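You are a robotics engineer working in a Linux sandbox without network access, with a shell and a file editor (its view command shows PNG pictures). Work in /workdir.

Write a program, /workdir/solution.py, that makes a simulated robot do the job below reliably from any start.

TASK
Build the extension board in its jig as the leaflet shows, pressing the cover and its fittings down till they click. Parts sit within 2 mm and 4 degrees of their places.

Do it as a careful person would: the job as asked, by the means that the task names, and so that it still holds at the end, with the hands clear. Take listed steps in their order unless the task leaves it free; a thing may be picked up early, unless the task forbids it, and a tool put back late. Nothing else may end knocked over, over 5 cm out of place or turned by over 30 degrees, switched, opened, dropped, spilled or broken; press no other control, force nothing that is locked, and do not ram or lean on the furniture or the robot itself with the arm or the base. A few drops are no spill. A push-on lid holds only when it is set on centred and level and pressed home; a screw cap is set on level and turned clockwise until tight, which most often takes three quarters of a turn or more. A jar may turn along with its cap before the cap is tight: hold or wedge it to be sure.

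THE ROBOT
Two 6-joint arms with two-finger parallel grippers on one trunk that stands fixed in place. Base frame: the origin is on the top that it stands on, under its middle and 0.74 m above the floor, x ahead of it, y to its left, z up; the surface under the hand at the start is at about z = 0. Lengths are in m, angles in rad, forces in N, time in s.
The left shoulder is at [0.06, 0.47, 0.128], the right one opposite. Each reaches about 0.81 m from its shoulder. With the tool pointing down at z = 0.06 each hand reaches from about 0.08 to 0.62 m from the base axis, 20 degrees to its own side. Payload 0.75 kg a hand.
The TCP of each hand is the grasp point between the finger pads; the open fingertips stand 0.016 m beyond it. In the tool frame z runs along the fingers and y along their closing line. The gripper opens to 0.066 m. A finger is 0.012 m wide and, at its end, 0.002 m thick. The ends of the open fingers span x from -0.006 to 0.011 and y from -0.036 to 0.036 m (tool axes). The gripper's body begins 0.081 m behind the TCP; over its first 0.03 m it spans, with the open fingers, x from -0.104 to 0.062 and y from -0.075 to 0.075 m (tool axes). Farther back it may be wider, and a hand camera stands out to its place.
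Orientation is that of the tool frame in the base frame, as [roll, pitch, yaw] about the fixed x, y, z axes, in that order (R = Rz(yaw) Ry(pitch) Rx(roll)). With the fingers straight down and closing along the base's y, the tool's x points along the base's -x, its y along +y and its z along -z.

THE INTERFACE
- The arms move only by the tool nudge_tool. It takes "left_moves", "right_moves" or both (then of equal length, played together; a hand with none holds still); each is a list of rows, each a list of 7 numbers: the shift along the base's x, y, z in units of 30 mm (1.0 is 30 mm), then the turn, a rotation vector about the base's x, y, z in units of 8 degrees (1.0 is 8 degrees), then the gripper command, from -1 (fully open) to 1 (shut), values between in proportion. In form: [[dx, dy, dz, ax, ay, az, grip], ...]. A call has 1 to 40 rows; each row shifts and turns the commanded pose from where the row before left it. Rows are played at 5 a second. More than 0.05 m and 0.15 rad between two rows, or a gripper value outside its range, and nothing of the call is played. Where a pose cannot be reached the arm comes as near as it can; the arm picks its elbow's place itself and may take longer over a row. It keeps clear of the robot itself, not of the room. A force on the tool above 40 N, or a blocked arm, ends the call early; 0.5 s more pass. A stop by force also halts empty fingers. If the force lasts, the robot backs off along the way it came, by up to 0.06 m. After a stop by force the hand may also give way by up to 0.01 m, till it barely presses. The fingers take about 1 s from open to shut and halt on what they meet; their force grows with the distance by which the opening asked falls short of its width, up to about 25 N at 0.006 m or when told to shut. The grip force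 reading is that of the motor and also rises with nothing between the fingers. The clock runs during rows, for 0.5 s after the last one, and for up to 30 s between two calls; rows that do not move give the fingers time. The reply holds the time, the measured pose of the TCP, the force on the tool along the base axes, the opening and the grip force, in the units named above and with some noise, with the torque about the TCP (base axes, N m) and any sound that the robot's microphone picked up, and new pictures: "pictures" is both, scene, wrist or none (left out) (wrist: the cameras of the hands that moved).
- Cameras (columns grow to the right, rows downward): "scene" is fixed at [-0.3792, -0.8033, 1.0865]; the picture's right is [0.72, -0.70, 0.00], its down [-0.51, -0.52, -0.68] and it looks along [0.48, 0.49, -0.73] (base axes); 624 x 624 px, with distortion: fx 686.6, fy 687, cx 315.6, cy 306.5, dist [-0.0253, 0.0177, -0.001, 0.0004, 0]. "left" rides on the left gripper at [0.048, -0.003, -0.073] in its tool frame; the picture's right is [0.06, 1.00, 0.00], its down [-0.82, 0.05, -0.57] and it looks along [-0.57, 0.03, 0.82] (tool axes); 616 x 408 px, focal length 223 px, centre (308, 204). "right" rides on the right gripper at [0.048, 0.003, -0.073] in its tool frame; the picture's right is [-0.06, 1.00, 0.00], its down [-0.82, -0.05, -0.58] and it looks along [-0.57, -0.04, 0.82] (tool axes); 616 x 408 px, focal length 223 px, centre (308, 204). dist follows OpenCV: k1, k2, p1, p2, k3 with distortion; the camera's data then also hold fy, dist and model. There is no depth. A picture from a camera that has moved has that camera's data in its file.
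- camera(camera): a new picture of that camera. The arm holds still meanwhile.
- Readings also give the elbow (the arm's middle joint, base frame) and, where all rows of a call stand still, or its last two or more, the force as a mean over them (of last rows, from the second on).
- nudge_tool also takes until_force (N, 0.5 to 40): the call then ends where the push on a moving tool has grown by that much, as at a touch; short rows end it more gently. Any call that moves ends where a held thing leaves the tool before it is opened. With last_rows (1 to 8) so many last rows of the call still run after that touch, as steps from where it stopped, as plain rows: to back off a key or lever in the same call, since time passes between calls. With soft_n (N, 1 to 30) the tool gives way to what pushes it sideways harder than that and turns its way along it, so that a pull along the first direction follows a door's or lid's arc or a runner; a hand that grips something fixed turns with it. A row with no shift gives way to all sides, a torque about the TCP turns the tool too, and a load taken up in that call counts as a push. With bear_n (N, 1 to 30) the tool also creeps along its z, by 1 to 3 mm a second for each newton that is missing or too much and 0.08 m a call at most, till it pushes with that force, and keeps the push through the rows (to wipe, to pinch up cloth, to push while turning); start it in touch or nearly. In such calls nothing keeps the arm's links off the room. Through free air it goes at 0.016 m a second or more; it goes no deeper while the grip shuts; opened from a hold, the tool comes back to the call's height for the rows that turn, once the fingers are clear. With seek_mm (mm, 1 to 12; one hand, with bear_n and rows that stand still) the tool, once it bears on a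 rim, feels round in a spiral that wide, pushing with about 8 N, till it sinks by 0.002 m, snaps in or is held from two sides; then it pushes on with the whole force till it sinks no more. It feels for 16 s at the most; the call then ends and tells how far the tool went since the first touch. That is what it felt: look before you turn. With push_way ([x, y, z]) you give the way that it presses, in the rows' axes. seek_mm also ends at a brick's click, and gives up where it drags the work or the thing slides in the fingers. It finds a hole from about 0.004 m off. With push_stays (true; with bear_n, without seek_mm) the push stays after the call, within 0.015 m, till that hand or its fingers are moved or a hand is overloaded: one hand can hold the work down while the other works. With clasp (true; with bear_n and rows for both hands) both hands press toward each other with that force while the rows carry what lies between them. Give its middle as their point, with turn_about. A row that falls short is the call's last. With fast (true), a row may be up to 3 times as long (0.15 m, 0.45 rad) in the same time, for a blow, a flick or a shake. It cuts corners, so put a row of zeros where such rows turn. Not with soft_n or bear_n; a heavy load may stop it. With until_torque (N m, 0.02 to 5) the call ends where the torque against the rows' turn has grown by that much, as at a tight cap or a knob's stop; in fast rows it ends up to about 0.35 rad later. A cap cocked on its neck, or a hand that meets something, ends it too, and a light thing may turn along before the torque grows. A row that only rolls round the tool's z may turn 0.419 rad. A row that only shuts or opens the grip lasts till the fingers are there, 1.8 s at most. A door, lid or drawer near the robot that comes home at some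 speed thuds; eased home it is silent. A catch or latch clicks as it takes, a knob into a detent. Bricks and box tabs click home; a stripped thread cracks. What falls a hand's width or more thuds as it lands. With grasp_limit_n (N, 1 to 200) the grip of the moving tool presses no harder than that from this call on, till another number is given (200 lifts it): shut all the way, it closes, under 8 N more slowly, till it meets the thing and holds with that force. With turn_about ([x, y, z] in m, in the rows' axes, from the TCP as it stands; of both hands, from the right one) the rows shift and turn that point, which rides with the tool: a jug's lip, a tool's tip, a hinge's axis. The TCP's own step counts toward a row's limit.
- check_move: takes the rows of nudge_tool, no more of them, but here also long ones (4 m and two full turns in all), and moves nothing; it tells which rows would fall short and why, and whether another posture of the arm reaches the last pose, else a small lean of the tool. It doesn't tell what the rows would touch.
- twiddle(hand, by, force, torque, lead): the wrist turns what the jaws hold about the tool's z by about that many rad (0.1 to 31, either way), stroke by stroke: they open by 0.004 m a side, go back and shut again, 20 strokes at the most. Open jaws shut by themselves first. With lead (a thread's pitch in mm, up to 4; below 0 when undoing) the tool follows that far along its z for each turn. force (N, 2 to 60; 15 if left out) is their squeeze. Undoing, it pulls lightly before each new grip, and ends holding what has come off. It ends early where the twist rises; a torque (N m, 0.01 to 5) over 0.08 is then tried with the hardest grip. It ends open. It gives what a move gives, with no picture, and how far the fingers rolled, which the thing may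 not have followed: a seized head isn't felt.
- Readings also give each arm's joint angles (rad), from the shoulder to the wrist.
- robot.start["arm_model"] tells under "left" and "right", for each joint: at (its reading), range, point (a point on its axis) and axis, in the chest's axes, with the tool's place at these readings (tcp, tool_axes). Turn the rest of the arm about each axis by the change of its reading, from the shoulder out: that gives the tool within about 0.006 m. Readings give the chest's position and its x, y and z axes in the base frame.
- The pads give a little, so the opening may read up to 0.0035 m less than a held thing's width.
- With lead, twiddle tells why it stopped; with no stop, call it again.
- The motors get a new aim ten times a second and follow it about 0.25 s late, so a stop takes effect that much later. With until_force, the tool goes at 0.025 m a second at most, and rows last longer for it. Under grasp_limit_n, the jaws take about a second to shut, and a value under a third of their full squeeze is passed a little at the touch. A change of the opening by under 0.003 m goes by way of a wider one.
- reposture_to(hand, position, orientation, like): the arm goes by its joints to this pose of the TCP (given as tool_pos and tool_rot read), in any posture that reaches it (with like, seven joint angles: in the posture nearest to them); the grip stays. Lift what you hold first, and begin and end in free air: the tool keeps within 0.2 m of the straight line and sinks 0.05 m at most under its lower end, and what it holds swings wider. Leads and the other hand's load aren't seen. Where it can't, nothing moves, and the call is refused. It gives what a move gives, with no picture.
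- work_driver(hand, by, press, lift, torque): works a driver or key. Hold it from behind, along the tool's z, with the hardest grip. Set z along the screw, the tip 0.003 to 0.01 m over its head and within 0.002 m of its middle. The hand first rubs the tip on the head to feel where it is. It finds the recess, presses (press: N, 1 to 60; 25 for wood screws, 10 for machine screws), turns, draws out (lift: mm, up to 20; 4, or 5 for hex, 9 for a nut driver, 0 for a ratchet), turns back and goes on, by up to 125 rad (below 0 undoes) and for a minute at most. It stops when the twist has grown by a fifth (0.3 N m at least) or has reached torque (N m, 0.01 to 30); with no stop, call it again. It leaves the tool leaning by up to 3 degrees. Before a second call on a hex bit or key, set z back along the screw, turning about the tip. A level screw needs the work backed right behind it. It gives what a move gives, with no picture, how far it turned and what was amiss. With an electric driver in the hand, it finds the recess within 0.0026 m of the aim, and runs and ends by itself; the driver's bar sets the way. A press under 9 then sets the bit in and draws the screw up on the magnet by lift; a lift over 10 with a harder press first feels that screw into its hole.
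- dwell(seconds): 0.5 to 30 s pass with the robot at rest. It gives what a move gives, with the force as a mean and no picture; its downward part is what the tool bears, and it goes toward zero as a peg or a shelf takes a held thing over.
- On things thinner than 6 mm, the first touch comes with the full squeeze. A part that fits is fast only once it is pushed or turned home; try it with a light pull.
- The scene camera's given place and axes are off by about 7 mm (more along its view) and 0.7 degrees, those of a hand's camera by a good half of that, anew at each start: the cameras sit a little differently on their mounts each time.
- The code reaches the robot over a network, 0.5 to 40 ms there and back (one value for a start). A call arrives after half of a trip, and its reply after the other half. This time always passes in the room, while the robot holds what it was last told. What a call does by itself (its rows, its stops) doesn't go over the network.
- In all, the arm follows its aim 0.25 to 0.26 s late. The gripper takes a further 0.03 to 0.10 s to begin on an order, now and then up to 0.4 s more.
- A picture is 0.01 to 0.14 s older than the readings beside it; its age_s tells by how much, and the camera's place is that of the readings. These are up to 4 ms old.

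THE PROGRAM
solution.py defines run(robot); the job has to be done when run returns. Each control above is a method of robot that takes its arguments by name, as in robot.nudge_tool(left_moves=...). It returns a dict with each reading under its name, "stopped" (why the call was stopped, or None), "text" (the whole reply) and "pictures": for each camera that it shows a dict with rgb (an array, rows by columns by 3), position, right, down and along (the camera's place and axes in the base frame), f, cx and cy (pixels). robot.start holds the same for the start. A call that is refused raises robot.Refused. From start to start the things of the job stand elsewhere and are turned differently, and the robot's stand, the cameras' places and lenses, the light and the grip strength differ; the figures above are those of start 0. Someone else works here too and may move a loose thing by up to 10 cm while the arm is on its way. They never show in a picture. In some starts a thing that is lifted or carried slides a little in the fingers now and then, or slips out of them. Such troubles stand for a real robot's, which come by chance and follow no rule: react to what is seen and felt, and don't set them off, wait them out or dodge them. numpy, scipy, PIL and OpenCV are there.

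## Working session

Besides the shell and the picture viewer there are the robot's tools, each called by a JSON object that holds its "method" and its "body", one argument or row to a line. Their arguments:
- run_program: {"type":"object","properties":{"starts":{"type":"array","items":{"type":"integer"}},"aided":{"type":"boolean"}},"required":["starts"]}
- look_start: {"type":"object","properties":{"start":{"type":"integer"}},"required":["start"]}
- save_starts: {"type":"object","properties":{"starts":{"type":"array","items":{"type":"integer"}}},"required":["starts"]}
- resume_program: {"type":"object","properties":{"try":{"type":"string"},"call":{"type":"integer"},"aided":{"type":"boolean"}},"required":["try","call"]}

Start 0 reads:
time: 0.0
left_tool_pos: [0.3464, 0.0636, 0.2097]
left_tool_rot: [3.123, -0.014, 3.134]
left_contact_force: [-0.9, 0.9, 0.7]
left_torque: [0.0, 0.0, 0.01]
left_finger_gap: 0.0661
left_grasp_force: 0.1
left_joint angles: [0.956, 0.55, 0.0, 0.833, 0.002, 1.784, 0.949]
left_elbow: [0.1802, 0.301, 0.3531]
right_tool_pos: [0.4318, -0.3254, 0.2119]
right_tool_rot: [-3.133, -0.021, -3.135]
right_contact_force: [-0.6, -0.8, 0.3]
right_torque: [0.01, 0.01, -0.01]
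right_finger_gap: 0.0661
right_grasp_force: 0.1
right_joint angles: [0.372, 0.148, 0.0, 1.436, -0.002, 1.58, 0.363]
right_elbow: [0.156, -0.4318, 0.416]
chest position: [0.0001, -0.0002, 0.128]
chest axes: [[1.0, 0.0, 0.0], [0.0, 1.0, 0.0], [0.0, 0.0, 1.0]]
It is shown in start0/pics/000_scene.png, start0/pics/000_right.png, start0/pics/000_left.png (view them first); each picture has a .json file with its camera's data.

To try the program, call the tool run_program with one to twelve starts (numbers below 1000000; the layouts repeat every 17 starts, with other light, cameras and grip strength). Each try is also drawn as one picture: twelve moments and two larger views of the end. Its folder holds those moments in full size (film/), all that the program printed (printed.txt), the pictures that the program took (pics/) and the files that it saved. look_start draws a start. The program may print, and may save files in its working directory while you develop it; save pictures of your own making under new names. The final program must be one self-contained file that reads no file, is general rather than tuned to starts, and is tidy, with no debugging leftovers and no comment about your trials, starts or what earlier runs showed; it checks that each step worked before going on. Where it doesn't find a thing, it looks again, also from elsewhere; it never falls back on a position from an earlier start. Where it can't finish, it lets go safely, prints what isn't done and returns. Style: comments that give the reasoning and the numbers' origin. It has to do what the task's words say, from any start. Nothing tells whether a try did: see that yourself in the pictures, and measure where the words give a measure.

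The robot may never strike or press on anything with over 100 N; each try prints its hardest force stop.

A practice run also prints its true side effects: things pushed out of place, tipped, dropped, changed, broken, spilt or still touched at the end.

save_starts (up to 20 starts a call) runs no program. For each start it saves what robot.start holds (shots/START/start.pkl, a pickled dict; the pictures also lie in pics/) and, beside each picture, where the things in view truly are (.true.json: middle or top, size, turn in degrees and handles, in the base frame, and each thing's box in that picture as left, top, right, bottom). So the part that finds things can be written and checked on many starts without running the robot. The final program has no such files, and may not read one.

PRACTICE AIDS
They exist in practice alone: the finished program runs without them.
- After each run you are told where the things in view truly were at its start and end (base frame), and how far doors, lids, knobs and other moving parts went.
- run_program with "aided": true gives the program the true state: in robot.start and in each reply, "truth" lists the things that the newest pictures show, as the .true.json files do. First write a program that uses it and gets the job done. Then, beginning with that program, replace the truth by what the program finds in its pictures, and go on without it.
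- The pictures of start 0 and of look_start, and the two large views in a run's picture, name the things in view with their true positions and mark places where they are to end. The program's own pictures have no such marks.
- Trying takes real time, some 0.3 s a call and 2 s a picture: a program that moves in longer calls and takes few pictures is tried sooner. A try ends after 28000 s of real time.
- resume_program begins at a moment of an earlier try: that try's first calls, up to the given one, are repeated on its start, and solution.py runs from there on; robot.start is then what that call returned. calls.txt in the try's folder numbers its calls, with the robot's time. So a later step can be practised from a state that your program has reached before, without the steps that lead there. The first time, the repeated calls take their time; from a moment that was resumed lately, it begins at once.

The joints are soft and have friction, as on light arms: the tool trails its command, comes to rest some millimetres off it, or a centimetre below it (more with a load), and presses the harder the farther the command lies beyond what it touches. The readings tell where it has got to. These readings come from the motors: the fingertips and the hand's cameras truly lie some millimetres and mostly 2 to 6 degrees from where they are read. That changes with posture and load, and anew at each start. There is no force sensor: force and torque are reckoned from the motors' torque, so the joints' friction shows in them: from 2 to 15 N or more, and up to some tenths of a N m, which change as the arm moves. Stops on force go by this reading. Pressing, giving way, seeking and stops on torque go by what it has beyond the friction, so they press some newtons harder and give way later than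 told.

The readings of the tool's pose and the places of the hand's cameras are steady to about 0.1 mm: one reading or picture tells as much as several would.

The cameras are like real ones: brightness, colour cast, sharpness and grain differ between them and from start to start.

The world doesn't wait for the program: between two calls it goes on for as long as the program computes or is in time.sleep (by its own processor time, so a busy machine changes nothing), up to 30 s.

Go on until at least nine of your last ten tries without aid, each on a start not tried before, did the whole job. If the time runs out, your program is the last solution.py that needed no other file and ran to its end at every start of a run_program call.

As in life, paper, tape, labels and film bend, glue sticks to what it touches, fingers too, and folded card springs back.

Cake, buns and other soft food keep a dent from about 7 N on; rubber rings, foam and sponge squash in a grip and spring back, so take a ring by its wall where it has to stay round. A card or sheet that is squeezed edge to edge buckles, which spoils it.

```bash
cd /workdir; ls -laR . | head -50; nproc; free -g; python3 -V; python3 -c "import cv2, scipy, numpy; print(cv2.__version__, scipy.__version__, numpy.__version__)"
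```

```text
.:
total 16
drwxr-xr-x  4 agent agent 4096 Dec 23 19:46 .
drwxr-xr-x 22 root  root  4096 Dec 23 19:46 ..
drwxr-xr-x  2 agent agent 4096 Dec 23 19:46 pics
drwxr-xr-x  3 agent agent 4096 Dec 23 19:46 start0

./pics:
total 8
drwxr-xr-x 2 agent agent 4096 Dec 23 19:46 .
drwxr-xr-x 4 agent agent 4096 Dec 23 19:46 ..

./start0:
total 12
drwxr-xr-x 3 agent agent 4096 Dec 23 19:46 .
drwxr-xr-x 4 agent agent 4096 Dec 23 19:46 ..
drwxr-xr-x 2 agent agent 4096 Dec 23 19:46 pics

./start0/pics:
total 1116
drwxr-xr-x 2 agent agent   4096 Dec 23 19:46 .
drwxr-xr-x 3 agent agent   4096 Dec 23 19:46 ..
-rw-r--r-- 1 agent agent    198 Jan  1  1970 000_left.json
-rw-r--r-- 1 agent agent 295362 Jan  1  1970 000_left.png
-rw-r--r-- 1 agent agent    201 Jan  1  1970 000_right.json
-rw-r--r-- 1 agent agent 318060 Jan  1  1970 000_right.png
-rw-r--r-- 1 agent agent    277 Jan  1  1970 000_scene.json
-rw-r--r-- 1 agent agent 500871 Jan  1  1970 000_scene.png
2
               total        used        free      shared  buff/cache   available
Mem:               3           0           3           0           0           3
Swap:              0           0           0
Python 3.13.15
4.12.0 1.16.1 2.3.5
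```

View /workdir/start0/pics/000_scene.png

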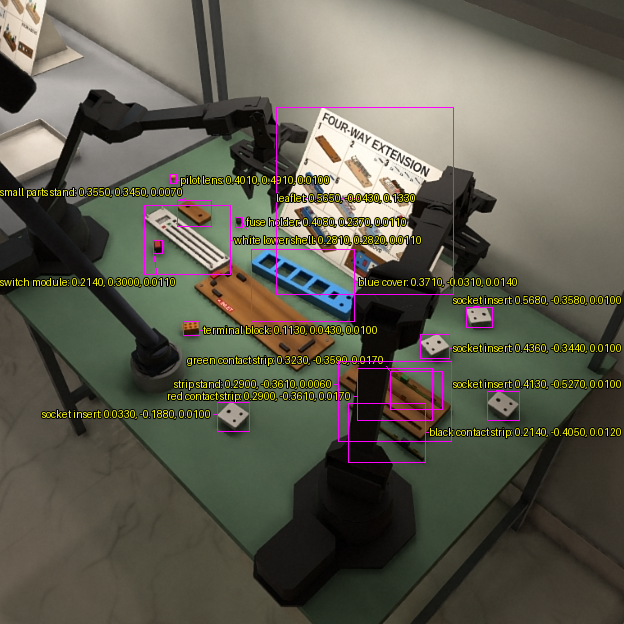

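View /workdir/start0/pics/000_right.png

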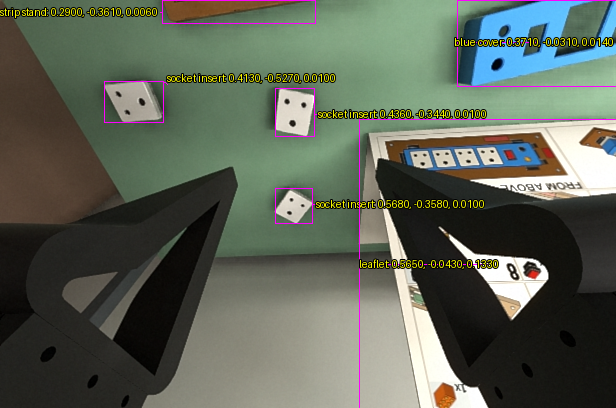

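View /workdir/start0/pics/000_left.png

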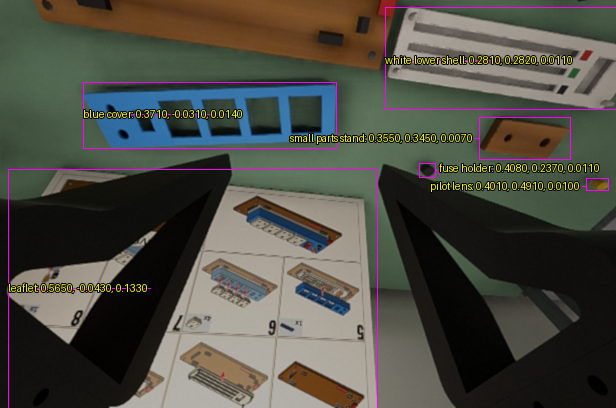

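{"method": "save_starts", "body": {
  "starts": [0,1,2,3,4,5,6,7,8,9,10,11,12,13,14,15,16]
}}

```text
shots/0: start.pkl, pics/000_scene.true.json, pics/000_right.true.json, pics/000_left.true.json
shots/1: start.pkl, pics/000_scene.true.json, pics/000_right.true.json, pics/000_left.true.json
shots/2: start.pkl, pics/000_scene.true.json, pics/000_right.true.json, pics/000_left.true.json
shots/3: start.pkl, pics/000_scene.true.json, pics/000_right.true.json, pics/000_left.true.json
shots/4: start.pkl, pics/000_scene.true.json, pics/000_right.true.json, pics/000_left.true.json
shots/5: start.pkl, pics/000_scene.true.json, pics/000_right.true.json, pics/000_left.true.json
shots/6: start.pkl, pics/000_scene.true.json, pics/000_right.true.json, pics/000_left.true.json
shots/7: start.pkl, pics/000_scene.true.json, pics/000_right.true.json, pics/000_left.true.json
shots/8: start.pkl, pics/000_scene.true.json, pics/000_right.true.json, pics/000_left.true.json
shots/9: start.pkl, pics/000_scene.true.json, pics/000_right.true.json, pics/000_left.true.json
shots/10: start.pkl, pics/000_scene.true.json, pics/000_right.true.json, pics/000_left.true.json
shots/11: start.pkl, pics/000_scene.true.json, pics/000_right.true.json, pics/000_left.true.json
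shots/12: start.pkl, pics/000_scene.true.json, pics/000_right.true.json, pics/000_left.true.json
shots/13: start.pkl, pics/000_scene.true.json, pics/000_right.true.json, pics/000_left.true.json
shots/14: start.pkl, pics/000_scene.true.json, pics/000_right.true.json, pics/000_left.true.json
shots/15: start.pkl, pics/000_scene.true.json, pics/000_right.true.json, pics/000_left.true.json
shots/16: start.pkl, pics/000_scene.true.json, pics/000_right.true.json, pics/000_left.true.json
```

```bash
cd /workdir; cat start0/pics/*.json; echo; ls -R shots | head -40; ls pics | head; pip list 2>/dev/null
```

```text
{"position": [0.2992, 0.0596, 0.2842], "right": [-0.0537, 0.9984, 0.0192], "down": [0.8238, 0.0334, 0.5659], "along": [0.5644, 0.0462, -0.8242], "f": 223.1, "cx": 308.0, "cy": 204.0, "age_s": 0.109}{"position": [0.3855, -0.3218, 0.2852], "right": [0.0522, 0.9985, -0.0104], "down": [0.8274, -0.0374, 0.5604], "along": [0.5592, -0.0379, -0.8282], "f": 223.1, "cx": 308.0, "cy": 204.0, "age_s": 0.108}{"position": [-0.3792, -0.8033, 1.0865], "right": [0.7167, -0.6974, 0.0], "down": [-0.5088, -0.5229, -0.6839], "along": [0.477, 0.4902, -0.7295], "f": 686.6, "cx": 315.6, "cy": 306.5, "fy": 687.0, "dist": [-0.0253, 0.0177, -0.001, 0.0004, 0], "model": "radial", "age_s": 0.117}
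shots:
0
1
10
11
12
13
14
15
16
2
3
4
5
6
7
8
9

shots/0:
pics
start.pkl

shots/0/pics:
000_left.json
000_left.png
000_left.true.json
000_right.json
000_right.png
000_right.true.json
000_scene.json
000_scene.png
000_scene.true.json

shots/1:
pics
start.pkl

shots/1/pics:
000_left.json
```

```bash
cd /workdir; cat shots/0/pics/000_scene.true.json; echo; python3 -c "
import pickle
d=pickle.load(open('shots/0/start.pkl','rb'))
for k,v in d.items():
    if k=='pictures':
        for c,p in v.items(): print(c,{a:(b if a!='rgb' else b.shape) for a,b in p.items()})
    else: print(k,repr(v))
"
```

```text
{"time_s": 0.0, "things": [{"name": "white lower shell", "centre": [0.281, 0.282, 0.011], "size": [0.265, 0.058, 0.022], "yaw": -90.0, "tilt": 0, "foot_top_z": [0.0, 0.022], "box": [144, 205, 230, 274]}, {"name": "red contact strip", "centre": [0.29, -0.361, 0.017], "size": [0.176, 0.008, 0.023], "yaw": -87.0, "tilt": 0, "foot_top_z": [0.005, 0.028], "box": [357, 368, 432, 420]}, {"name": "green contact strip", "centre": [0.323, -0.359, 0.017], "size": [0.176, 0.008, 0.023], "yaw": -87.0, "tilt": 0, "foot_top_z": [0.005, 0.028], "box": [390, 371, 442, 409]}, {"name": "black contact strip", "centre": [0.214, -0.405, 0.012], "size": [0.176, 0.008, 0.023], "yaw": -87.0, "tilt": 0, "foot_top_z": [0.0, 0.023], "box": [348, 403, 425, 462]}, {"name": "terminal block", "centre": [0.113, 0.043, 0.01], "size": [0.018, 0.032, 0.019], "yaw": 57.0, "tilt": 0, "foot_top_z": [0.0, 0.019], "box": [183, 321, 199, 335]}, {"name": "blue cover", "centre": [0.371, -0.031, 0.014], "size": [0.262, 0.058, 0.028], "yaw": 99.0, "tilt": 0, "foot_top_z": [0.0, 0.028], "box": [251, 249, 354, 321]}, {"name": "socket insert", "centre": [0.413, -0.527, 0.01], "size": [0.04, 0.046, 0.019], "yaw": 1.0, "tilt":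 0, "foot_top_z": [0.0, 0.019], "box": [487, 391, 519, 420]}, {"name": "socket insert", "centre": [0.033, -0.188, 0.01], "size": [0.04, 0.046, 0.019], "yaw": 9.0, "tilt": 0, "foot_top_z": [0.0, 0.019], "box": [217, 402, 249, 431]}, {"name": "socket insert", "centre": [0.436, -0.344, 0.01], "size": [0.04, 0.046, 0.019], "yaw": -104.0, "tilt": 0, "foot_top_z": [0.0, 0.019], "box": [420, 334, 449, 358]}, {"name": "socket insert", "centre": [0.568, -0.358, 0.01], "size": [0.04, 0.046, 0.019], "yaw": -127.0, "tilt": 0, "foot_top_z": [0.0, 0.019], "box": [466, 307, 492, 327]}, {"name": "switch module", "centre": [0.214, 0.3, 0.011], "size": [0.019, 0.028, 0.022], "yaw": -31.0, "tilt": 0, "foot_top_z": [0.0, 0.022], "box": [153, 240, 162, 253]}, {"name": "fuse holder", "centre": [0.408, 0.237, 0.011], "size": [0.014, 0.014, 0.021], "yaw": 43.0, "tilt": 0, "foot_top_z": [0.0, 0.021], "box": [235, 217, 242, 227]}, {"name": "pilot lens", "centre": [0.401, 0.491, 0.01], "size": [0.012, 0.012, 0.02], "yaw": -99.0, "tilt": 0, "foot_top_z": [0.0, 0.021], "box": [170, 174, 176, 183]}, {"name": "strip stand", "centre": [0.29, -0.361, 0.006], "size": [0.2, 0.1, 0.012], "yaw": -87.0, "tilt": 0, "foot_top_z": [0.0, 0.012], "box": [338, 361, 451, 441]}, {"name": "leaflet", "centre": [0.565, -0.043, 0.133], "size": [0.42, 0.193, 0.265], "yaw": -90.0, "tilt": 0, "foot_top_z": [0.0, 0.265], "box": [276, 107, 453, 294]}, {"name": "small parts stand", "centre": [0.355, 0.345, 0.007], "size": [0.09, 0.04, 0.014], "yaw": -90.0, "tilt": 0, "foot_top_z": [0.0, 0.014], "box": [177, 200, 211, 226]}]}
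stopped None
text 'time: 0.0\nleft_tool_pos: [0.3464, 0.0636, 0.2097]\nleft_tool_rot: [3.123, -0.014, 3.134]\nleft_contact_force: [-0.9, 0.9, 0.7]\nleft_torque: [0.0, 0.0, 0.01]\nleft_finger_gap: 0.0661\nleft_grasp_force: 0.1\nleft_joint angles: [0.956, 0.55, 0.0, 0.833, 0.002, 1.784, 0.949]\nleft_elbow: [0.1802, 0.301, 0.3531]\nright_tool_pos: [0.4318, -0.3254, 0.2119]\nright_tool_rot: [-3.133, -0.021, -3.135]\nright_contact_force: [-0.6, -0.8, 0.3]\nright_torque: [0.01, 0.01, -0.01]\nright_finger_gap: 0.0661\nright_grasp_force: 0.1\nright_joint angles: [0.372, 0.148, 0.0, 1.436, -0.002, 1.58, 0.363]\nright_elbow: [0.156, -0.4318, 0.416]\nchest position: [0.0001, -0.0002, 0.128]\nchest axes: [[1.0, 0.0, 0.0], [0.0, 1.0, 0.0], [0.0, 0.0, 1.0]]'
time 0.0
left_tool_pos [0.3464, 0.0636, 0.2097]
left_tool_rot [3.123, -0.014, 3.134]
left_contact_force [-0.9, 0.9, 0.7]
left_torque [0.0, 0.0, 0.01]
left_finger_gap 0.0661
left_grasp_force 0.1
left_joint angles [0.956, 0.55, 0.0, 0.833, 0.002, 1.784, 0.949]
left_elbow [0.1802, 0.301, 0.3531]
right_tool_pos [0.4318, -0.3254, 0.2119]
right_tool_rot [-3.133, -0.021, -3.135]
right_contact_force [-0.6, -0.8, 0.3]
right_torque [0.01, 0.01, -0.01]
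right_finger_gap 0.0661
right_grasp_force 0.1
right_joint angles [0.372, 0.148, 0.0, 1.436, -0.002, 1.58, 0.363]
right_elbow [0.156, -0.4318, 0.416]
chest position [0.0001, -0.0002, 0.128]
chest axes [[1.0, 0.0, 0.0], [0.0, 1.0, 0.0], [0.0, 0.0, 1.0]]
scene {'position': array([-0.3792, -0.8033,  1.0865]), 'right': array([ 0.7167, -0.6974,  0.    ]), 'down': array([-0.5088, -0.5229, -0.6839]), 'along': array([ 0.477 ,  0.4902, -0.7295]), 'f': 686.6, 'cx': 315.6, 'cy': 306.5, 'fy': 687.0, 'dist': array([-0.0253,  0.0177, -0.001 ,  0.0004,  0.    ]), 'model': 'radial', 'age_s': 0.117, 'rgb': (624, 624, 3)}
right {'position': array([ 0.3855, -0.3218,  0.2852]), 'right': array([ 0.0522,  0.9985, -0.0104]), 'down': array([ 0.8274, -0.0374,  0.5604]), 'along': array([ 0.5592, -0.0379, -0.8282]), 'f': 223.1, 'cx': 308.0, 'cy': 204.0, 'age_s': 0.108, 'rgb': (408, 616, 3)}
left {'position': array([0.2992, 0.0596, 0.2842]), 'right': array([-0.0537,  0.9984,  0.0192]), 'down': array([0.8238, 0.0334, 0.5659]), 'along': array([ 0.5644,  0.0462, -0.8242]), 'f': 223.1, 'cx': 308.0, 'cy': 204.0, 'age_s': 0.109, 'rgb': (408, 616, 3)}
arm_model {'left': {'at': [0.95627, 0.54908, 0.0, 0.832, 0.00122, 1.78408, 0.94894], 'range': [[-3.05433, 3.05433], [-1.81514, 1.22173], [0.0, 0.0], [0.03491, 3.10669], [-3.05433, 3.05433], [-1.8326, 2.19911], [-3.05433, 3.05433]], 'point': [[0.06, 0.47, -0.048], [0.06, 0.47, 0.0], [0.06, 0.47, 0.0], [0.1796, 0.3006, 0.2248], [0.2928, 0.1401, 0.2625], [0.3494, 0.0598, 0.2814], [0.3479, 0.0618, 0.1767]], 'axis': [[0.0, 0.0, -1.0], [0.8171, 0.5765, 0.0], [0.0, 0.0, 0.0], [0.8171, 0.5765, 0.0], [-0.5662, 0.8024, -0.1885], [0.8172, 0.5763, -0.0012], [0.0146, -0.0186, 0.9997]], 'slides': [False, False, False, False, False, False, False], 'tcp': [0.3466, 0.0635, 0.0817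], 'tool_axes': [[-0.9999, 0.0067, 0.014], [0.007, 0.9998, 0.0185], [-0.0138, 0.0186, -0.9997]]}, 'right': {'at': [0.37141, 0.14905, 0.0, 1.43606, -0.0014, 1.57935, 0.3639], 'range': [[-3.05433, 3.05433], [-1.81514, 1.22173], [0.0, 0.0], [0.03491, 3.10669], [-3.05433, 3.05433], [-1.8326, 2.19911], [-3.05433, 3.05433]], 'point': [[0.06, -0.47, -0.048], [0.06, -0.47, 0.0], [0.06, -0.47, 0.0], [0.1564, -0.4325, 0.2879], [0.3427, -0.3599, 0.285], [0.4359, -0.3236, 0.2836], [0.4337, -0.3246, 0.1788]], 'axis': [[0.0, 0.0, 1.0], [-0.3629, 0.9318, 0.0], [0.0, 0.0, 0.0], [-0.3629, 0.9318, 0.0], [0.9317, 0.3628, -0.0144], [-0.3629, 0.9318, -0.0014], [-0.0208, -0.0096, -0.9997]], 'slides': [False, False, False, False, False, False, False], 'tcp': [0.4318, -0.3255, 0.0839], 'tool_axes': [[-0.9998, -0.0066, 0.0201], [-0.0068, 0.9999, -0.0095], [-0.02, -0.0096, -0.9998]]}}
```

```bash
cd /workdir; mkdir -p v; python3 -c "
import cv2, numpy as np
for g in range(0,17,4):
    ims=[cv2.imread(f'shots/{s}/pics/000_scene.png') for s in range(g,min(g+4,17))]
    while len(ims)<4: ims.append(ims[0]*0)
    cv2.imwrite(f'v/scenes{g}.png',np.vstack([np.hstack(ims[:2]),np.hstack(ims[2:])]))
"
```

```text
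(no output)
```

View /workdir/v/scenes0.png

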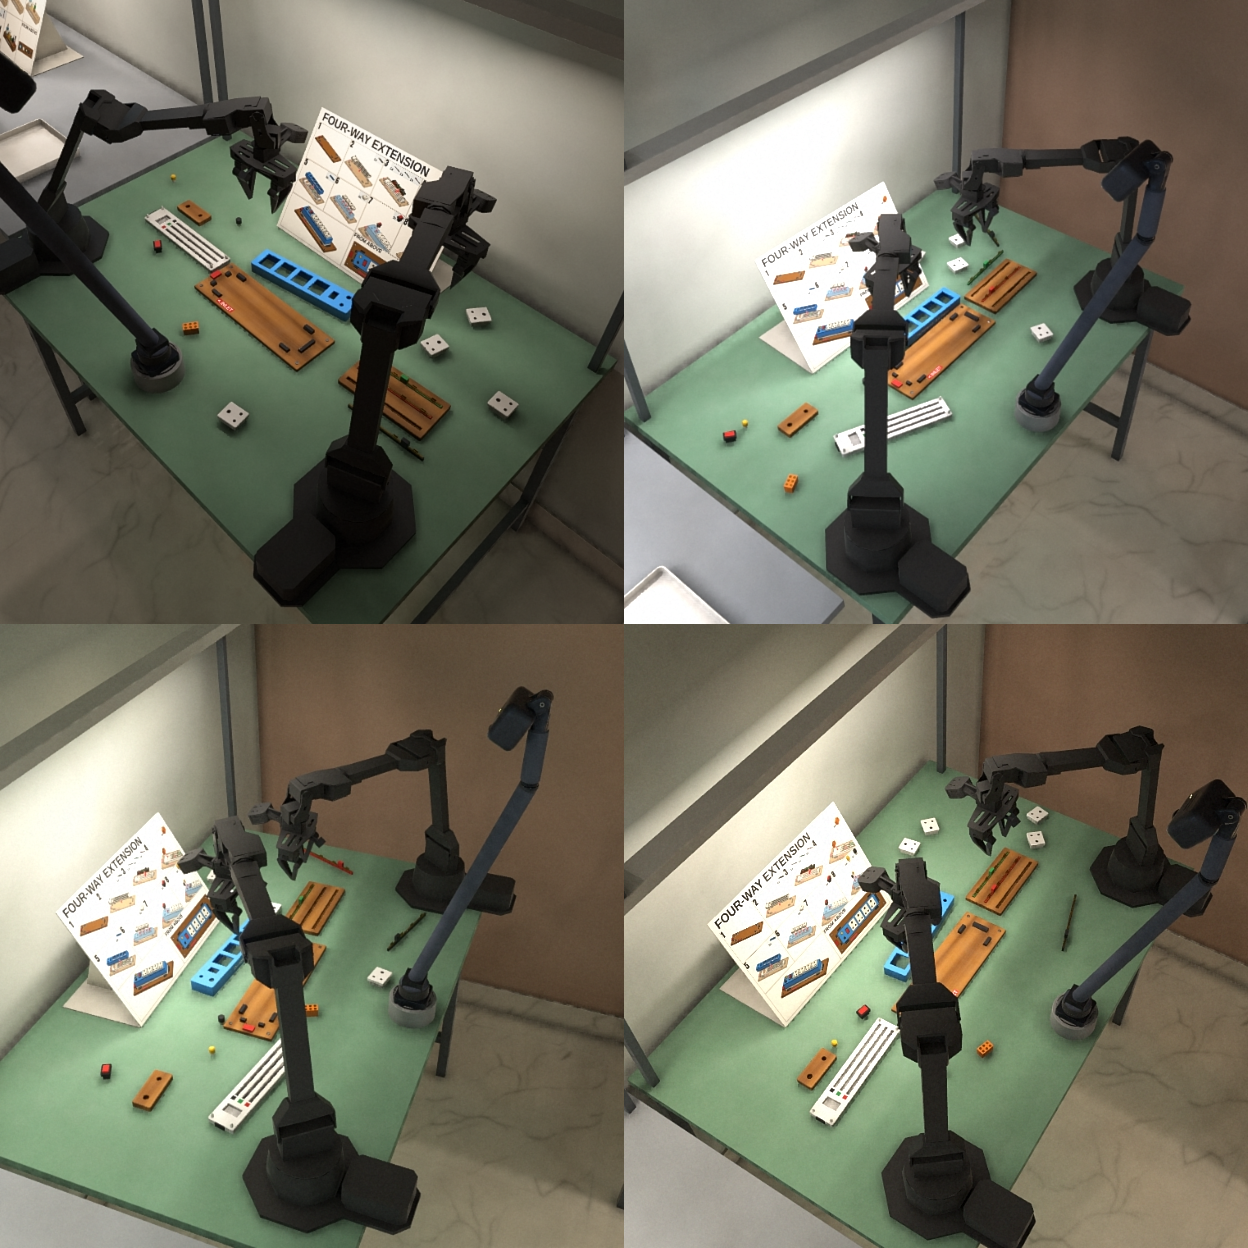

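View /workdir/v/scenes4.png

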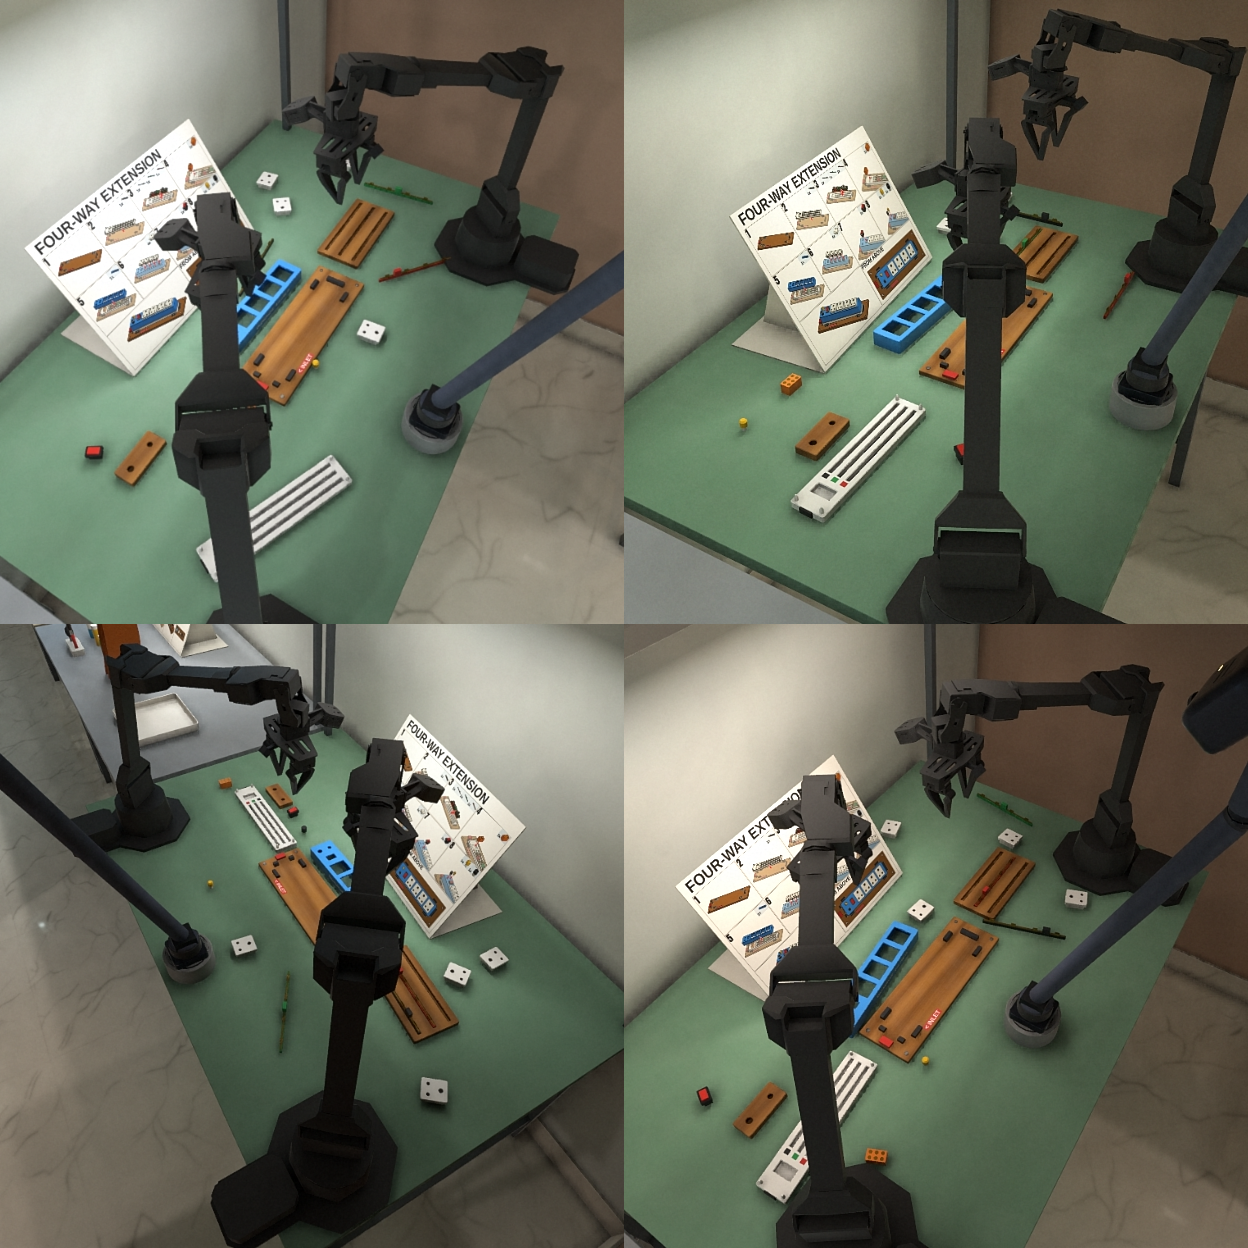

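```bash
cd /workdir; python3 -c "
import json,pickle,numpy as np
from collections import defaultdict
T=defaultdict(list)
for s in range(17):
    d={}
    for c in ['scene','left','right']:
        for t in json.load(open(f'shots/{s}/pics/000_{c}.true.json'))['things']:
            d[(t['name'],tuple(t['centre']))]=t
    for k,t in d.items(): T[t['name']].append((s,t))
    st=pickle.load(open(f'shots/{s}/start.pkl','rb'))
    print(s,len(d),st['pictures']['scene']['position'],st['pictures']['scene']['f'],st['left_tool_pos'],st['right_tool_pos'],st['chest position'],st['arm_model']['left']['point'][1])
for n,l in T.items():
    print(n,l[0][1]['size'])
    print('  '+'; '.join(f\"{s}:{t['centre'][0]:.3f},{t['centre'][1]:.3f},{t['foot_top_z'][0]*1000:.0f},{t['yaw']:.0f}\"+(f\"T{t['tilt']}\" if t['tilt'] else '') for s,t in l))
"
```

```text
0 16 [-0.3792 -0.8033  1.0865] 686.6 [0.3464, 0.0636, 0.2097] [0.4318, -0.3254, 0.2119] [0.0001, -0.0002, 0.128] [0.06, 0.47, 0.0]
1 16 [-0.5685  1.0951  1.3932] 819.0 [0.3448, 0.071, 0.2097] [0.3474, -0.2309, 0.2124] [0.0, 0.0, 0.128] [0.06, 0.47, 0.0]
2 16 [-0.2583  1.2766  1.2074] 819.0 [0.3305, 0.1244, 0.2539] [0.3152, -0.1574, 0.2113] [-0.0, 0.0002, 0.128] [0.06, 0.47, 0.0]
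3 15 [-0.2463  0.9656  1.5411] 819.0 [0.3193, 0.1518, 0.2536] [0.3092, -0.1697, 0.2436] [0.0002, -0.0001, 0.1279] [0.06, 0.47, 0.0]
4 16 [-0.045   0.5159  0.932 ] 574.7 [0.3458, 0.0667, 0.2099] [0.291, -0.2025, 0.2835] [0.0001, 0.0002, 0.1278] [0.06, 0.47, 0.0]
5 16 [-0.1853  1.0166  0.8531] 819.0 [0.2871, 0.0067, 0.21] [0.2744, -0.2243, 0.315] [-0.0001, -0.0001, 0.1279] [0.06, 0.47, 0.0]
6 16 [-0.061  -0.6256  0.8735] 510.9 [0.3174, 0.1549, 0.2462] [0.3262, -0.1339, 0.2622] [0.0, 0.0, 0.128] [0.06, 0.47, 0.0]
7 16 [-0.1538  0.5468  0.9519] 577.9 [0.3426, 0.0865, 0.2483] [0.2947, -0.1964, 0.2648] [0.0001, -0.0002, 0.1281] [0.06, 0.47, 0.0]
8 16 [-0.4884  1.082   1.2776] 819.0 [0.3383, 0.0969, 0.2105] [0.3047, -0.1796, 0.2909] [-0.0002, 0.0, 0.1279] [0.06, 0.47, 0.0]
9 16 [-0.3232  0.9517  1.075 ] 819.0 [0.3405, 0.0903, 0.2099] [0.3246, -0.1377, 0.2576] [-0.0, -0.0, 0.1279] [0.06, 0.47, 0.0]
10 16 [-0.3308  0.7128  1.2045] 623.6 [0.3294, 0.1245, 0.211] [0.3059, -0.1766, 0.2368] [-0.0002, 0.0001, 0.1279] [0.06, 0.47, 0.0]
11 16 [-0.1267  0.8434  1.1345] 819.0 [0.3351, 0.1118, 0.2451] [0.3164, -0.1556, 0.2111] [0.0, 0.0001, 0.1278] [0.06, 0.47, 0.0]
12 15 [-0.1064  0.4645  1.0478] 581.1 [0.3952, 0.4714, 0.2503] [0.3382, -0.4222, 0.2575] [-0.0001, -0.0, 0.128] [0.06, 0.47, 0.0]
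13 16 [-0.1266 -0.516   0.9344] 537.4 [0.3383, 0.0992, 0.2099] [0.3822, -0.2345, 0.212] [0.0002, 0.0, 0.128] [0.06, 0.47, 0.0]
14 15 [-0.1537  0.7656  1.2827] 721.3 [0.3024, 0.1837, 0.2634] [0.3339, -0.1097, 0.2106] [0.0001, -0.0001, 0.128] [0.06, 0.47, 0.0]
15 16 [-0.087   0.672   0.9042] 610.4 [0.3945, 0.4697, 0.2019] [0.2987, -0.2935, 0.3415] [-0.0, 0.0002, 0.128] [0.06, 0.47, 0.0]
16 16 [-0.3932  1.28    1.2477] 819.0 [0.2809, 0.0671, 0.2668] [0.3674, -0.1969, 0.2113] [0.0, 0.0, 0.128] [0.06, 0.47, 0.0]
white lower shell [0.265, 0.058, 0.022]
  0:0.281,0.282,0,-90; 1:0.228,0.229,0,-116; 2:0.222,0.299,0,-101; 3:0.333,0.354,0,-88; 4:0.155,0.265,0,-115; 5:0.331,0.301,0,-93; 6:0.332,0.338,0,-91; 7:0.207,0.357,0,-86; 8:0.306,0.230,0,179; 9:0.222,0.357,0,83; 10:0.290,0.367,0,-66; 11:0.191,0.308,0,78; 12:0.185,0.228,0,122; 13:0.306,0.361,0,-85; 14:0.231,0.391,0,-77; 15:0.154,0.092,0,79; 16:0.338,0.358,0,-91
red contact strip [0.176, 0.008, 0.023]
  0:0.290,-0.361,5,-87; 1:0.316,-0.316,5,-89; 2:0.371,-0.490,0,-21; 3:0.330,-0.275,5,-90; 4:0.168,-0.335,0,-130; 5:0.134,-0.303,0,90; 6:0.355,-0.279,5,-95; 7:0.230,-0.275,5,-90; 8:0.480,-0.431,0,91; 9:0.454,-0.388,0,-66; 10:0.336,-0.256,5,-86; 11:0.118,-0.220,0,-116; 12:0.609,-0.439,0,-72; 13:0.347,-0.258,5,-91; 14:0.423,-0.228,0,-91; 15:0.280,-0.325,5,-90; 16:0.339,-0.282,5,-72
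green contact strip [0.176, 0.008, 0.023]
  0:0.323,-0.359,5,-87; 1:0.393,-0.354,0,93; 2:0.363,-0.275,5,-90; 3:0.363,-0.275,5,-90; 4:0.303,-0.547,0,-174; 5:0.363,-0.375,5,-90; 6:0.119,-0.193,0,57; 7:0.336,-0.508,0,171; 8:0.404,-0.262,5,-107; 9:0.044,-0.313,0,-110; 10:0.620,-0.306,0,35; 11:0.473,-0.145,0,-86; 12:0.363,-0.375,5,-90; 13:0.380,-0.259,5,-91; 14:0.519,-0.470,0,-102; 15:0.137,-0.314,0,-136; 16:0.370,-0.271,5,-72
black contact strip [0.176, 0.008, 0.023]
  0:0.214,-0.405,0,-87; 1:0.497,-0.498,0,150; 2:0.085,-0.266,0,75; 3:0.129,-0.244,0,106; 4:0.473,-0.174,0,98; 5:0.421,-0.517,0,180; 6:0.322,-0.276,5,-95; 7:0.115,-0.191,0,-162; 8:0.341,-0.243,5,-107; 9:0.200,-0.279,5,-89; 10:0.303,-0.258,5,-86; 11:0.430,-0.346,0,110; 12:0.132,-0.231,0,21; 13:0.511,-0.314,0,-83; 14:0.166,-0.315,0,73; 15:0.412,-0.520,0,-156; 16:0.308,-0.292,5,-72
terminal block [0.018, 0.032, 0.019]
  0:0.113,0.043,0,57; 1:0.292,0.477,0,24; 2:0.201,0.082,0,115; 3:0.127,0.169,0,163; 4:0.288,0.138,0,163; 5:0.519,0.222,0,-2; 6:0.299,0.513,0,-97; 7:0.094,0.352,0,-64; 8:0.217,0.093,0,30; 9:0.112,0.066,0,-21; 10:0.426,0.292,0,8; 11:0.383,0.266,0,173; 12:0.374,0.387,0,-129; 13:0.114,0.283,0,24; 14:0.434,0.305,0,178; 15:0.409,0.161,0,70; 16:0.592,0.355,0,106
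blue cover [0.262, 0.058, 0.028]
  0:0.371,-0.031,0,99; 1:0.392,-0.065,0,-92; 2:0.435,-0.025,0,-96; 3:0.411,-0.019,0,96; 4:0.407,-0.067,0,-92; 5:0.429,-0.075,0,86; 6:0.401,0.027,0,-89; 7:0.303,0.077,0,-84; 8:0.431,0.009,0,-77; 9:0.325,0.022,0,93; 10:0.398,0.006,0,-93; 11:0.405,0.053,0,-92; 12:0.396,-0.058,0,-85; 13:0.413,0.042,0,99; 14:0.404,0.024,0,-87; 15:0.378,-0.007,0,-80; 16:0.446,0.001,0,-92
socket insert [0.04, 0.046, 0.019]
  0:0.413,-0.527,0,1; 0:0.033,-0.188,0,9; 0:0.436,-0.344,0,-104; 0:0.568,-0.358,0,-127; 1:0.131,-0.222,0,-117; 1:0.451,-0.305,0,-19; 1:0.565,-0.265,0,15; 1:0.517,-0.398,0,-16; 2:0.094,-0.072,0,169; 2:0.425,-0.224,0,89; 2:0.610,-0.306,0,98; 2:0.555,-0.240,0,-107; 3:0.588,-0.245,0,-81; 3:0.323,-0.439,0,41; 3:0.361,-0.522,0,166; 3:0.583,-0.335,0,47; 4:0.178,-0.130,0,94; 4:0.521,-0.360,0,37; 4:0.471,-0.579,0,-73; 4:0.601,-0.423,0,-172; 5:0.545,-0.380,0,5; 5:0.434,-0.278,0,-86; 5:0.451,-0.381,0,62; 5:0.506,-0.564,0,-86; 6:0.112,-0.022,0,-98; 6:0.270,-0.466,0,-129; 6:0.458,-0.297,0,32; 6:0.549,-0.304,0,90; 7:0.528,-0.289,0,16; 7:0.056,-0.321,0,-70; 7:0.320,-0.111,0,174; 7:0.268,-0.414,0,-95; 8:0.211,-0.203,0,-65; 8:0.519,-0.273,0,114; 8:0.557,-0.367,0,20; 8:0.385,-0.408,0,90; 9:0.104,-0.024,0,165; 9:0.420,-0.245,0,159; 9:0.364,-0.378,0,78; 9:0.207,-0.445,0,154; 10:0.112,-0.317,0,99; 10:0.111,-0.073,0,115; 10:0.445,-0.359,0,-94; 10:0.359,-0.436,0,163; 11:0.208,-0.005,0,-99; 11:0.207,-0.200,0,84; 11:0.327,-0.511,0,96; 11:0.524,-0.363,0,-90; 12:0.426,-0.277,0,-109; 12:0.487,-0.374,0,-105; 12:0.500,-0.502,0,-115; 12:0.310,-0.535,0,19; 13:0.106,-0.294,0,104; 13:0.144,-0.121,0,175; 13:0.360,-0.458,0,-172; 13:0.186,-0.206,0,150; 14:0.226,0.023,0,-173; 14:0.135,-0.075,0,120; 14:0.355,-0.484,0,-17; 14:0.607,-0.269,0,-31; 15:0.379,-0.259,0,-89; 15:0.455,-0.338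,0,-148; 15:0.282,-0.474,0,109; 15:0.547,-0.379,0,-2; 16:0.145,-0.107,0,-130; 16:0.553,-0.195,0,-11; 16:0.606,-0.401,0,34; 16:0.284,-0.452,0,39
switch module [0.019, 0.028, 0.022]
  0:0.214,0.300,0,-31; 1:0.484,0.473,0,-37; 2:0.512,0.389,0,26; 3:0.401,0.230,0,166; 4:0.477,0.327,0,-57; 5:0.199,0.234,0,-130; 6:0.404,0.311,0,-89; 7:0.398,0.431,0,64; 8:0.262,0.309,0,-108; 9:0.352,0.284,0,169; 10:0.389,0.172,0,-150; 11:0.137,0.038,0,108; 12:0.472,0.144,0,-135; 13:0.161,0.323,0,155; 14:0.181,0.131,0,-66; 15:0.323,0.488,0,-160; 16:0.456,0.347,0,27
fuse holder [0.014, 0.014, 0.021]
  0:0.408,0.237,0,43; 1:0.361,0.170,0,16; 2:0.365,0.176,0,136; 4:0.337,0.171,0,70; 5:0.207,0.136,0,-52; 6:0.397,0.237,0,52; 7:0.372,0.257,0,136; 8:0.346,0.433,0,167; 9:0.313,0.184,0,-114; 10:0.471,0.306,0,42; 11:0.397,0.468,0,28; 12:0.417,0.102,0,-105; 13:0.380,0.470,0,-70; 14:0.353,0.482,0,-171; 15:0.349,0.153,0,-163; 16:0.384,0.192,0,7
pilot lens [0.012, 0.012, 0.02]
  0:0.401,0.491,0,-99; 1:0.484,0.428,0,-2; 2:0.343,0.264,0,51; 3:0.408,0.328,0,3; 4:0.237,-0.012,0,112; 5:0.524,0.336,0,-61; 6:0.118,0.178,0,-113; 7:0.119,0.173,0,45; 8:0.539,0.363,0,-148; 9:0.425,0.266,0,-70; 10:0.561,0.452,0,-117; 11:0.480,0.124,0,8; 12:0.374,0.155,0,171; 13:0.593,0.331,0,34; 15:0.075,0.316,0,-32; 16:0.148,0.242,0,136
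strip stand [0.2, 0.1, 0.012]
  0:0.290,-0.361,0,-87; 1:0.316,-0.316,0,-89; 2:0.330,-0.275,0,-90; 3:0.330,-0.275,0,-90; 4:0.330,-0.375,0,-90; 5:0.330,-0.375,0,-90; 6:0.355,-0.279,0,-95; 7:0.230,-0.275,0,-90; 8:0.373,-0.252,0,-107; 9:0.233,-0.278,0,-89; 10:0.336,-0.256,0,-86; 11:0.330,-0.325,0,-90; 12:0.330,-0.375,0,-90; 13:0.347,-0.258,0,-91; 14:0.330,-0.275,0,-90; 15:0.280,-0.325,0,-90; 16:0.339,-0.282,0,-72
leaflet [0.42, 0.193, 0.265]
  0:0.565,-0.043,0,-90; 1:0.569,0.009,0,-92; 2:0.617,0.042,0,-89; 3:0.621,0.138,0,-90; 4:0.613,-0.038,0,-92; 5:0.601,-0.040,0,-87; 6:0.586,0.007,0,-96; 7:0.512,0.025,0,-88; 8:0.622,0.022,0,-90; 9:0.499,0.025,0,-90; 10:0.610,0.077,0,-88; 11:0.614,-0.067,0,-88; 13:0.580,0.025,0,-91; 14:0.586,0.117,0,-88; 15:0.557,-0.030,0,-87; 16:0.605,0.097,0,-89
small parts stand [0.09, 0.04, 0.014]
  0:0.355,0.345,0,-90; 1:0.405,0.345,0,-90; 2:0.405,0.395,0,-90; 3:0.405,0.395,0,-90; 4:0.405,0.295,0,-90; 5:0.405,0.295,0,-90; 6:0.405,0.395,0,-90; 7:0.305,0.395,0,-90; 8:0.405,0.395,0,-90; 9:0.305,0.395,0,-90; 10:0.405,0.395,0,-90; 11:0.405,0.345,0,-90; 12:0.405,0.295,0,-90; 13:0.405,0.395,0,-90; 14:0.405,0.395,0,-90; 15:0.355,0.345,0,-90; 16:0.405,0.395,0,-90
```

{"method": "look_start", "body": {
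  "start": 5
}}

```text
time: 0.0
left_tool_pos: [0.2871, 0.0067, 0.21]
left_tool_rot: [3.122, -0.01, 3.129]
left_contact_force: [-0.1, -0.3, 0.7]
left_torque: [0.03, 0.01, 0.05]
left_finger_gap: 0.0659
left_grasp_force: 0.1
left_joint angles: [1.115, 0.665, 0.0, 0.628, 0.002, 1.871, 1.103]
left_elbow: [0.1619, 0.2621, 0.327]
right_tool_pos: [0.2744, -0.2243, 0.315]
right_tool_rot: [-3.128, -0.012, -3.138]
right_contact_force: [-0.6, 0.5, 0.1]
right_torque: [0.02, -0.02, 0.03]
right_finger_gap: 0.0659
right_grasp_force: 0.1
right_joint angles: [0.853, -0.059, 0.0, 1.347, 0.002, 1.873, 0.85]
right_elbow: [0.0871, -0.4389, 0.4312]
chest position: [-0.0001, -0.0001, 0.1279]
chest axes: [[1.0, 0.0, 0.0], [0.0, 1.0, 0.0], [0.0, 0.0, 1.0]]
pictures: runs/002_start5/pics/000_scene.png, runs/002_start5/pics/000_right.png, runs/002_start5/pics/000_left.png
```

```bash
cd /workdir; python3 -c "
import cv2, numpy as np
im=cv2.imread('shots/5/pics/000_scene.png')
src=np.float32([[106,216],[239,126],[308,268],[201,372]])
dst=np.float32([[0,0],[1260,0],[1260,900],[0,900]])
cv2.imwrite('v/leaf.png',cv2.warpPerspective(im,cv2.getPerspectiveTransform(src,dst),(1260,900),flags=cv2.INTER_CUBIC))
"; ls pics
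```

```text
(no output)
```

View /workdir/v/leaf.png

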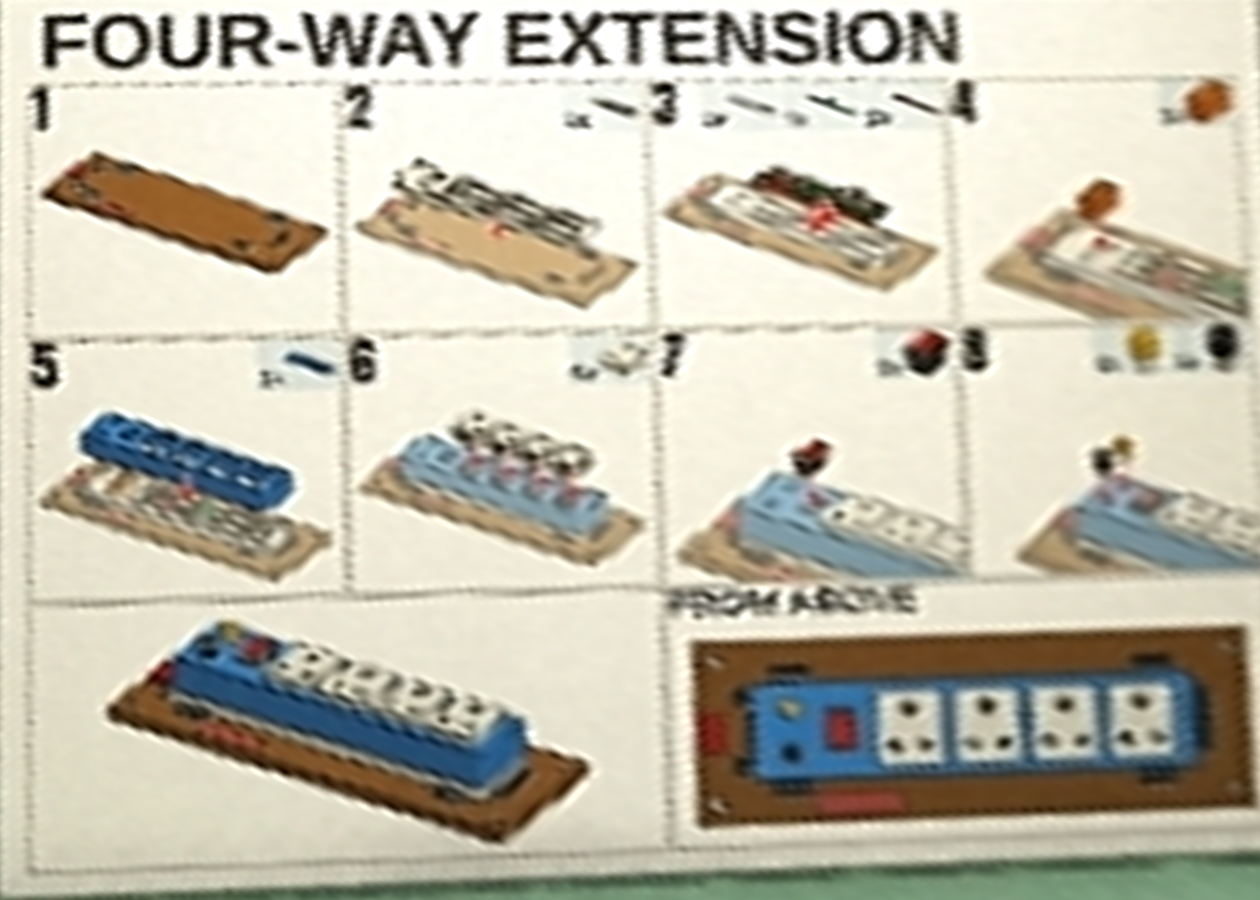

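View /workdir/runs/002_start5/pics/000_scene.png

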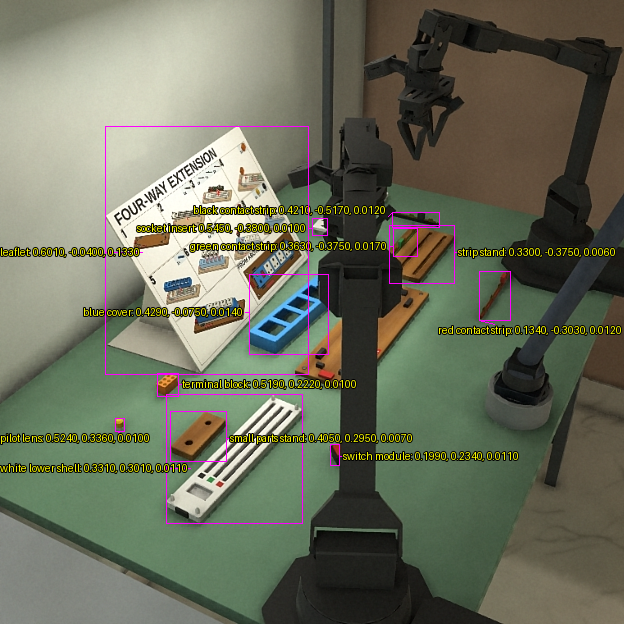

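```bash
cd /workdir; python3 -c "
import cv2, numpy as np
ims=[cv2.imread(f'shots/{s}/pics/000_{c}.png') for s in [1,2,3,5] for c in ['left','right']]
cv2.imwrite('v/a.png',np.vstack([np.hstack(ims[i:i+2]) for i in range(0,8,2)]))
"
```

```text
(no output)
```

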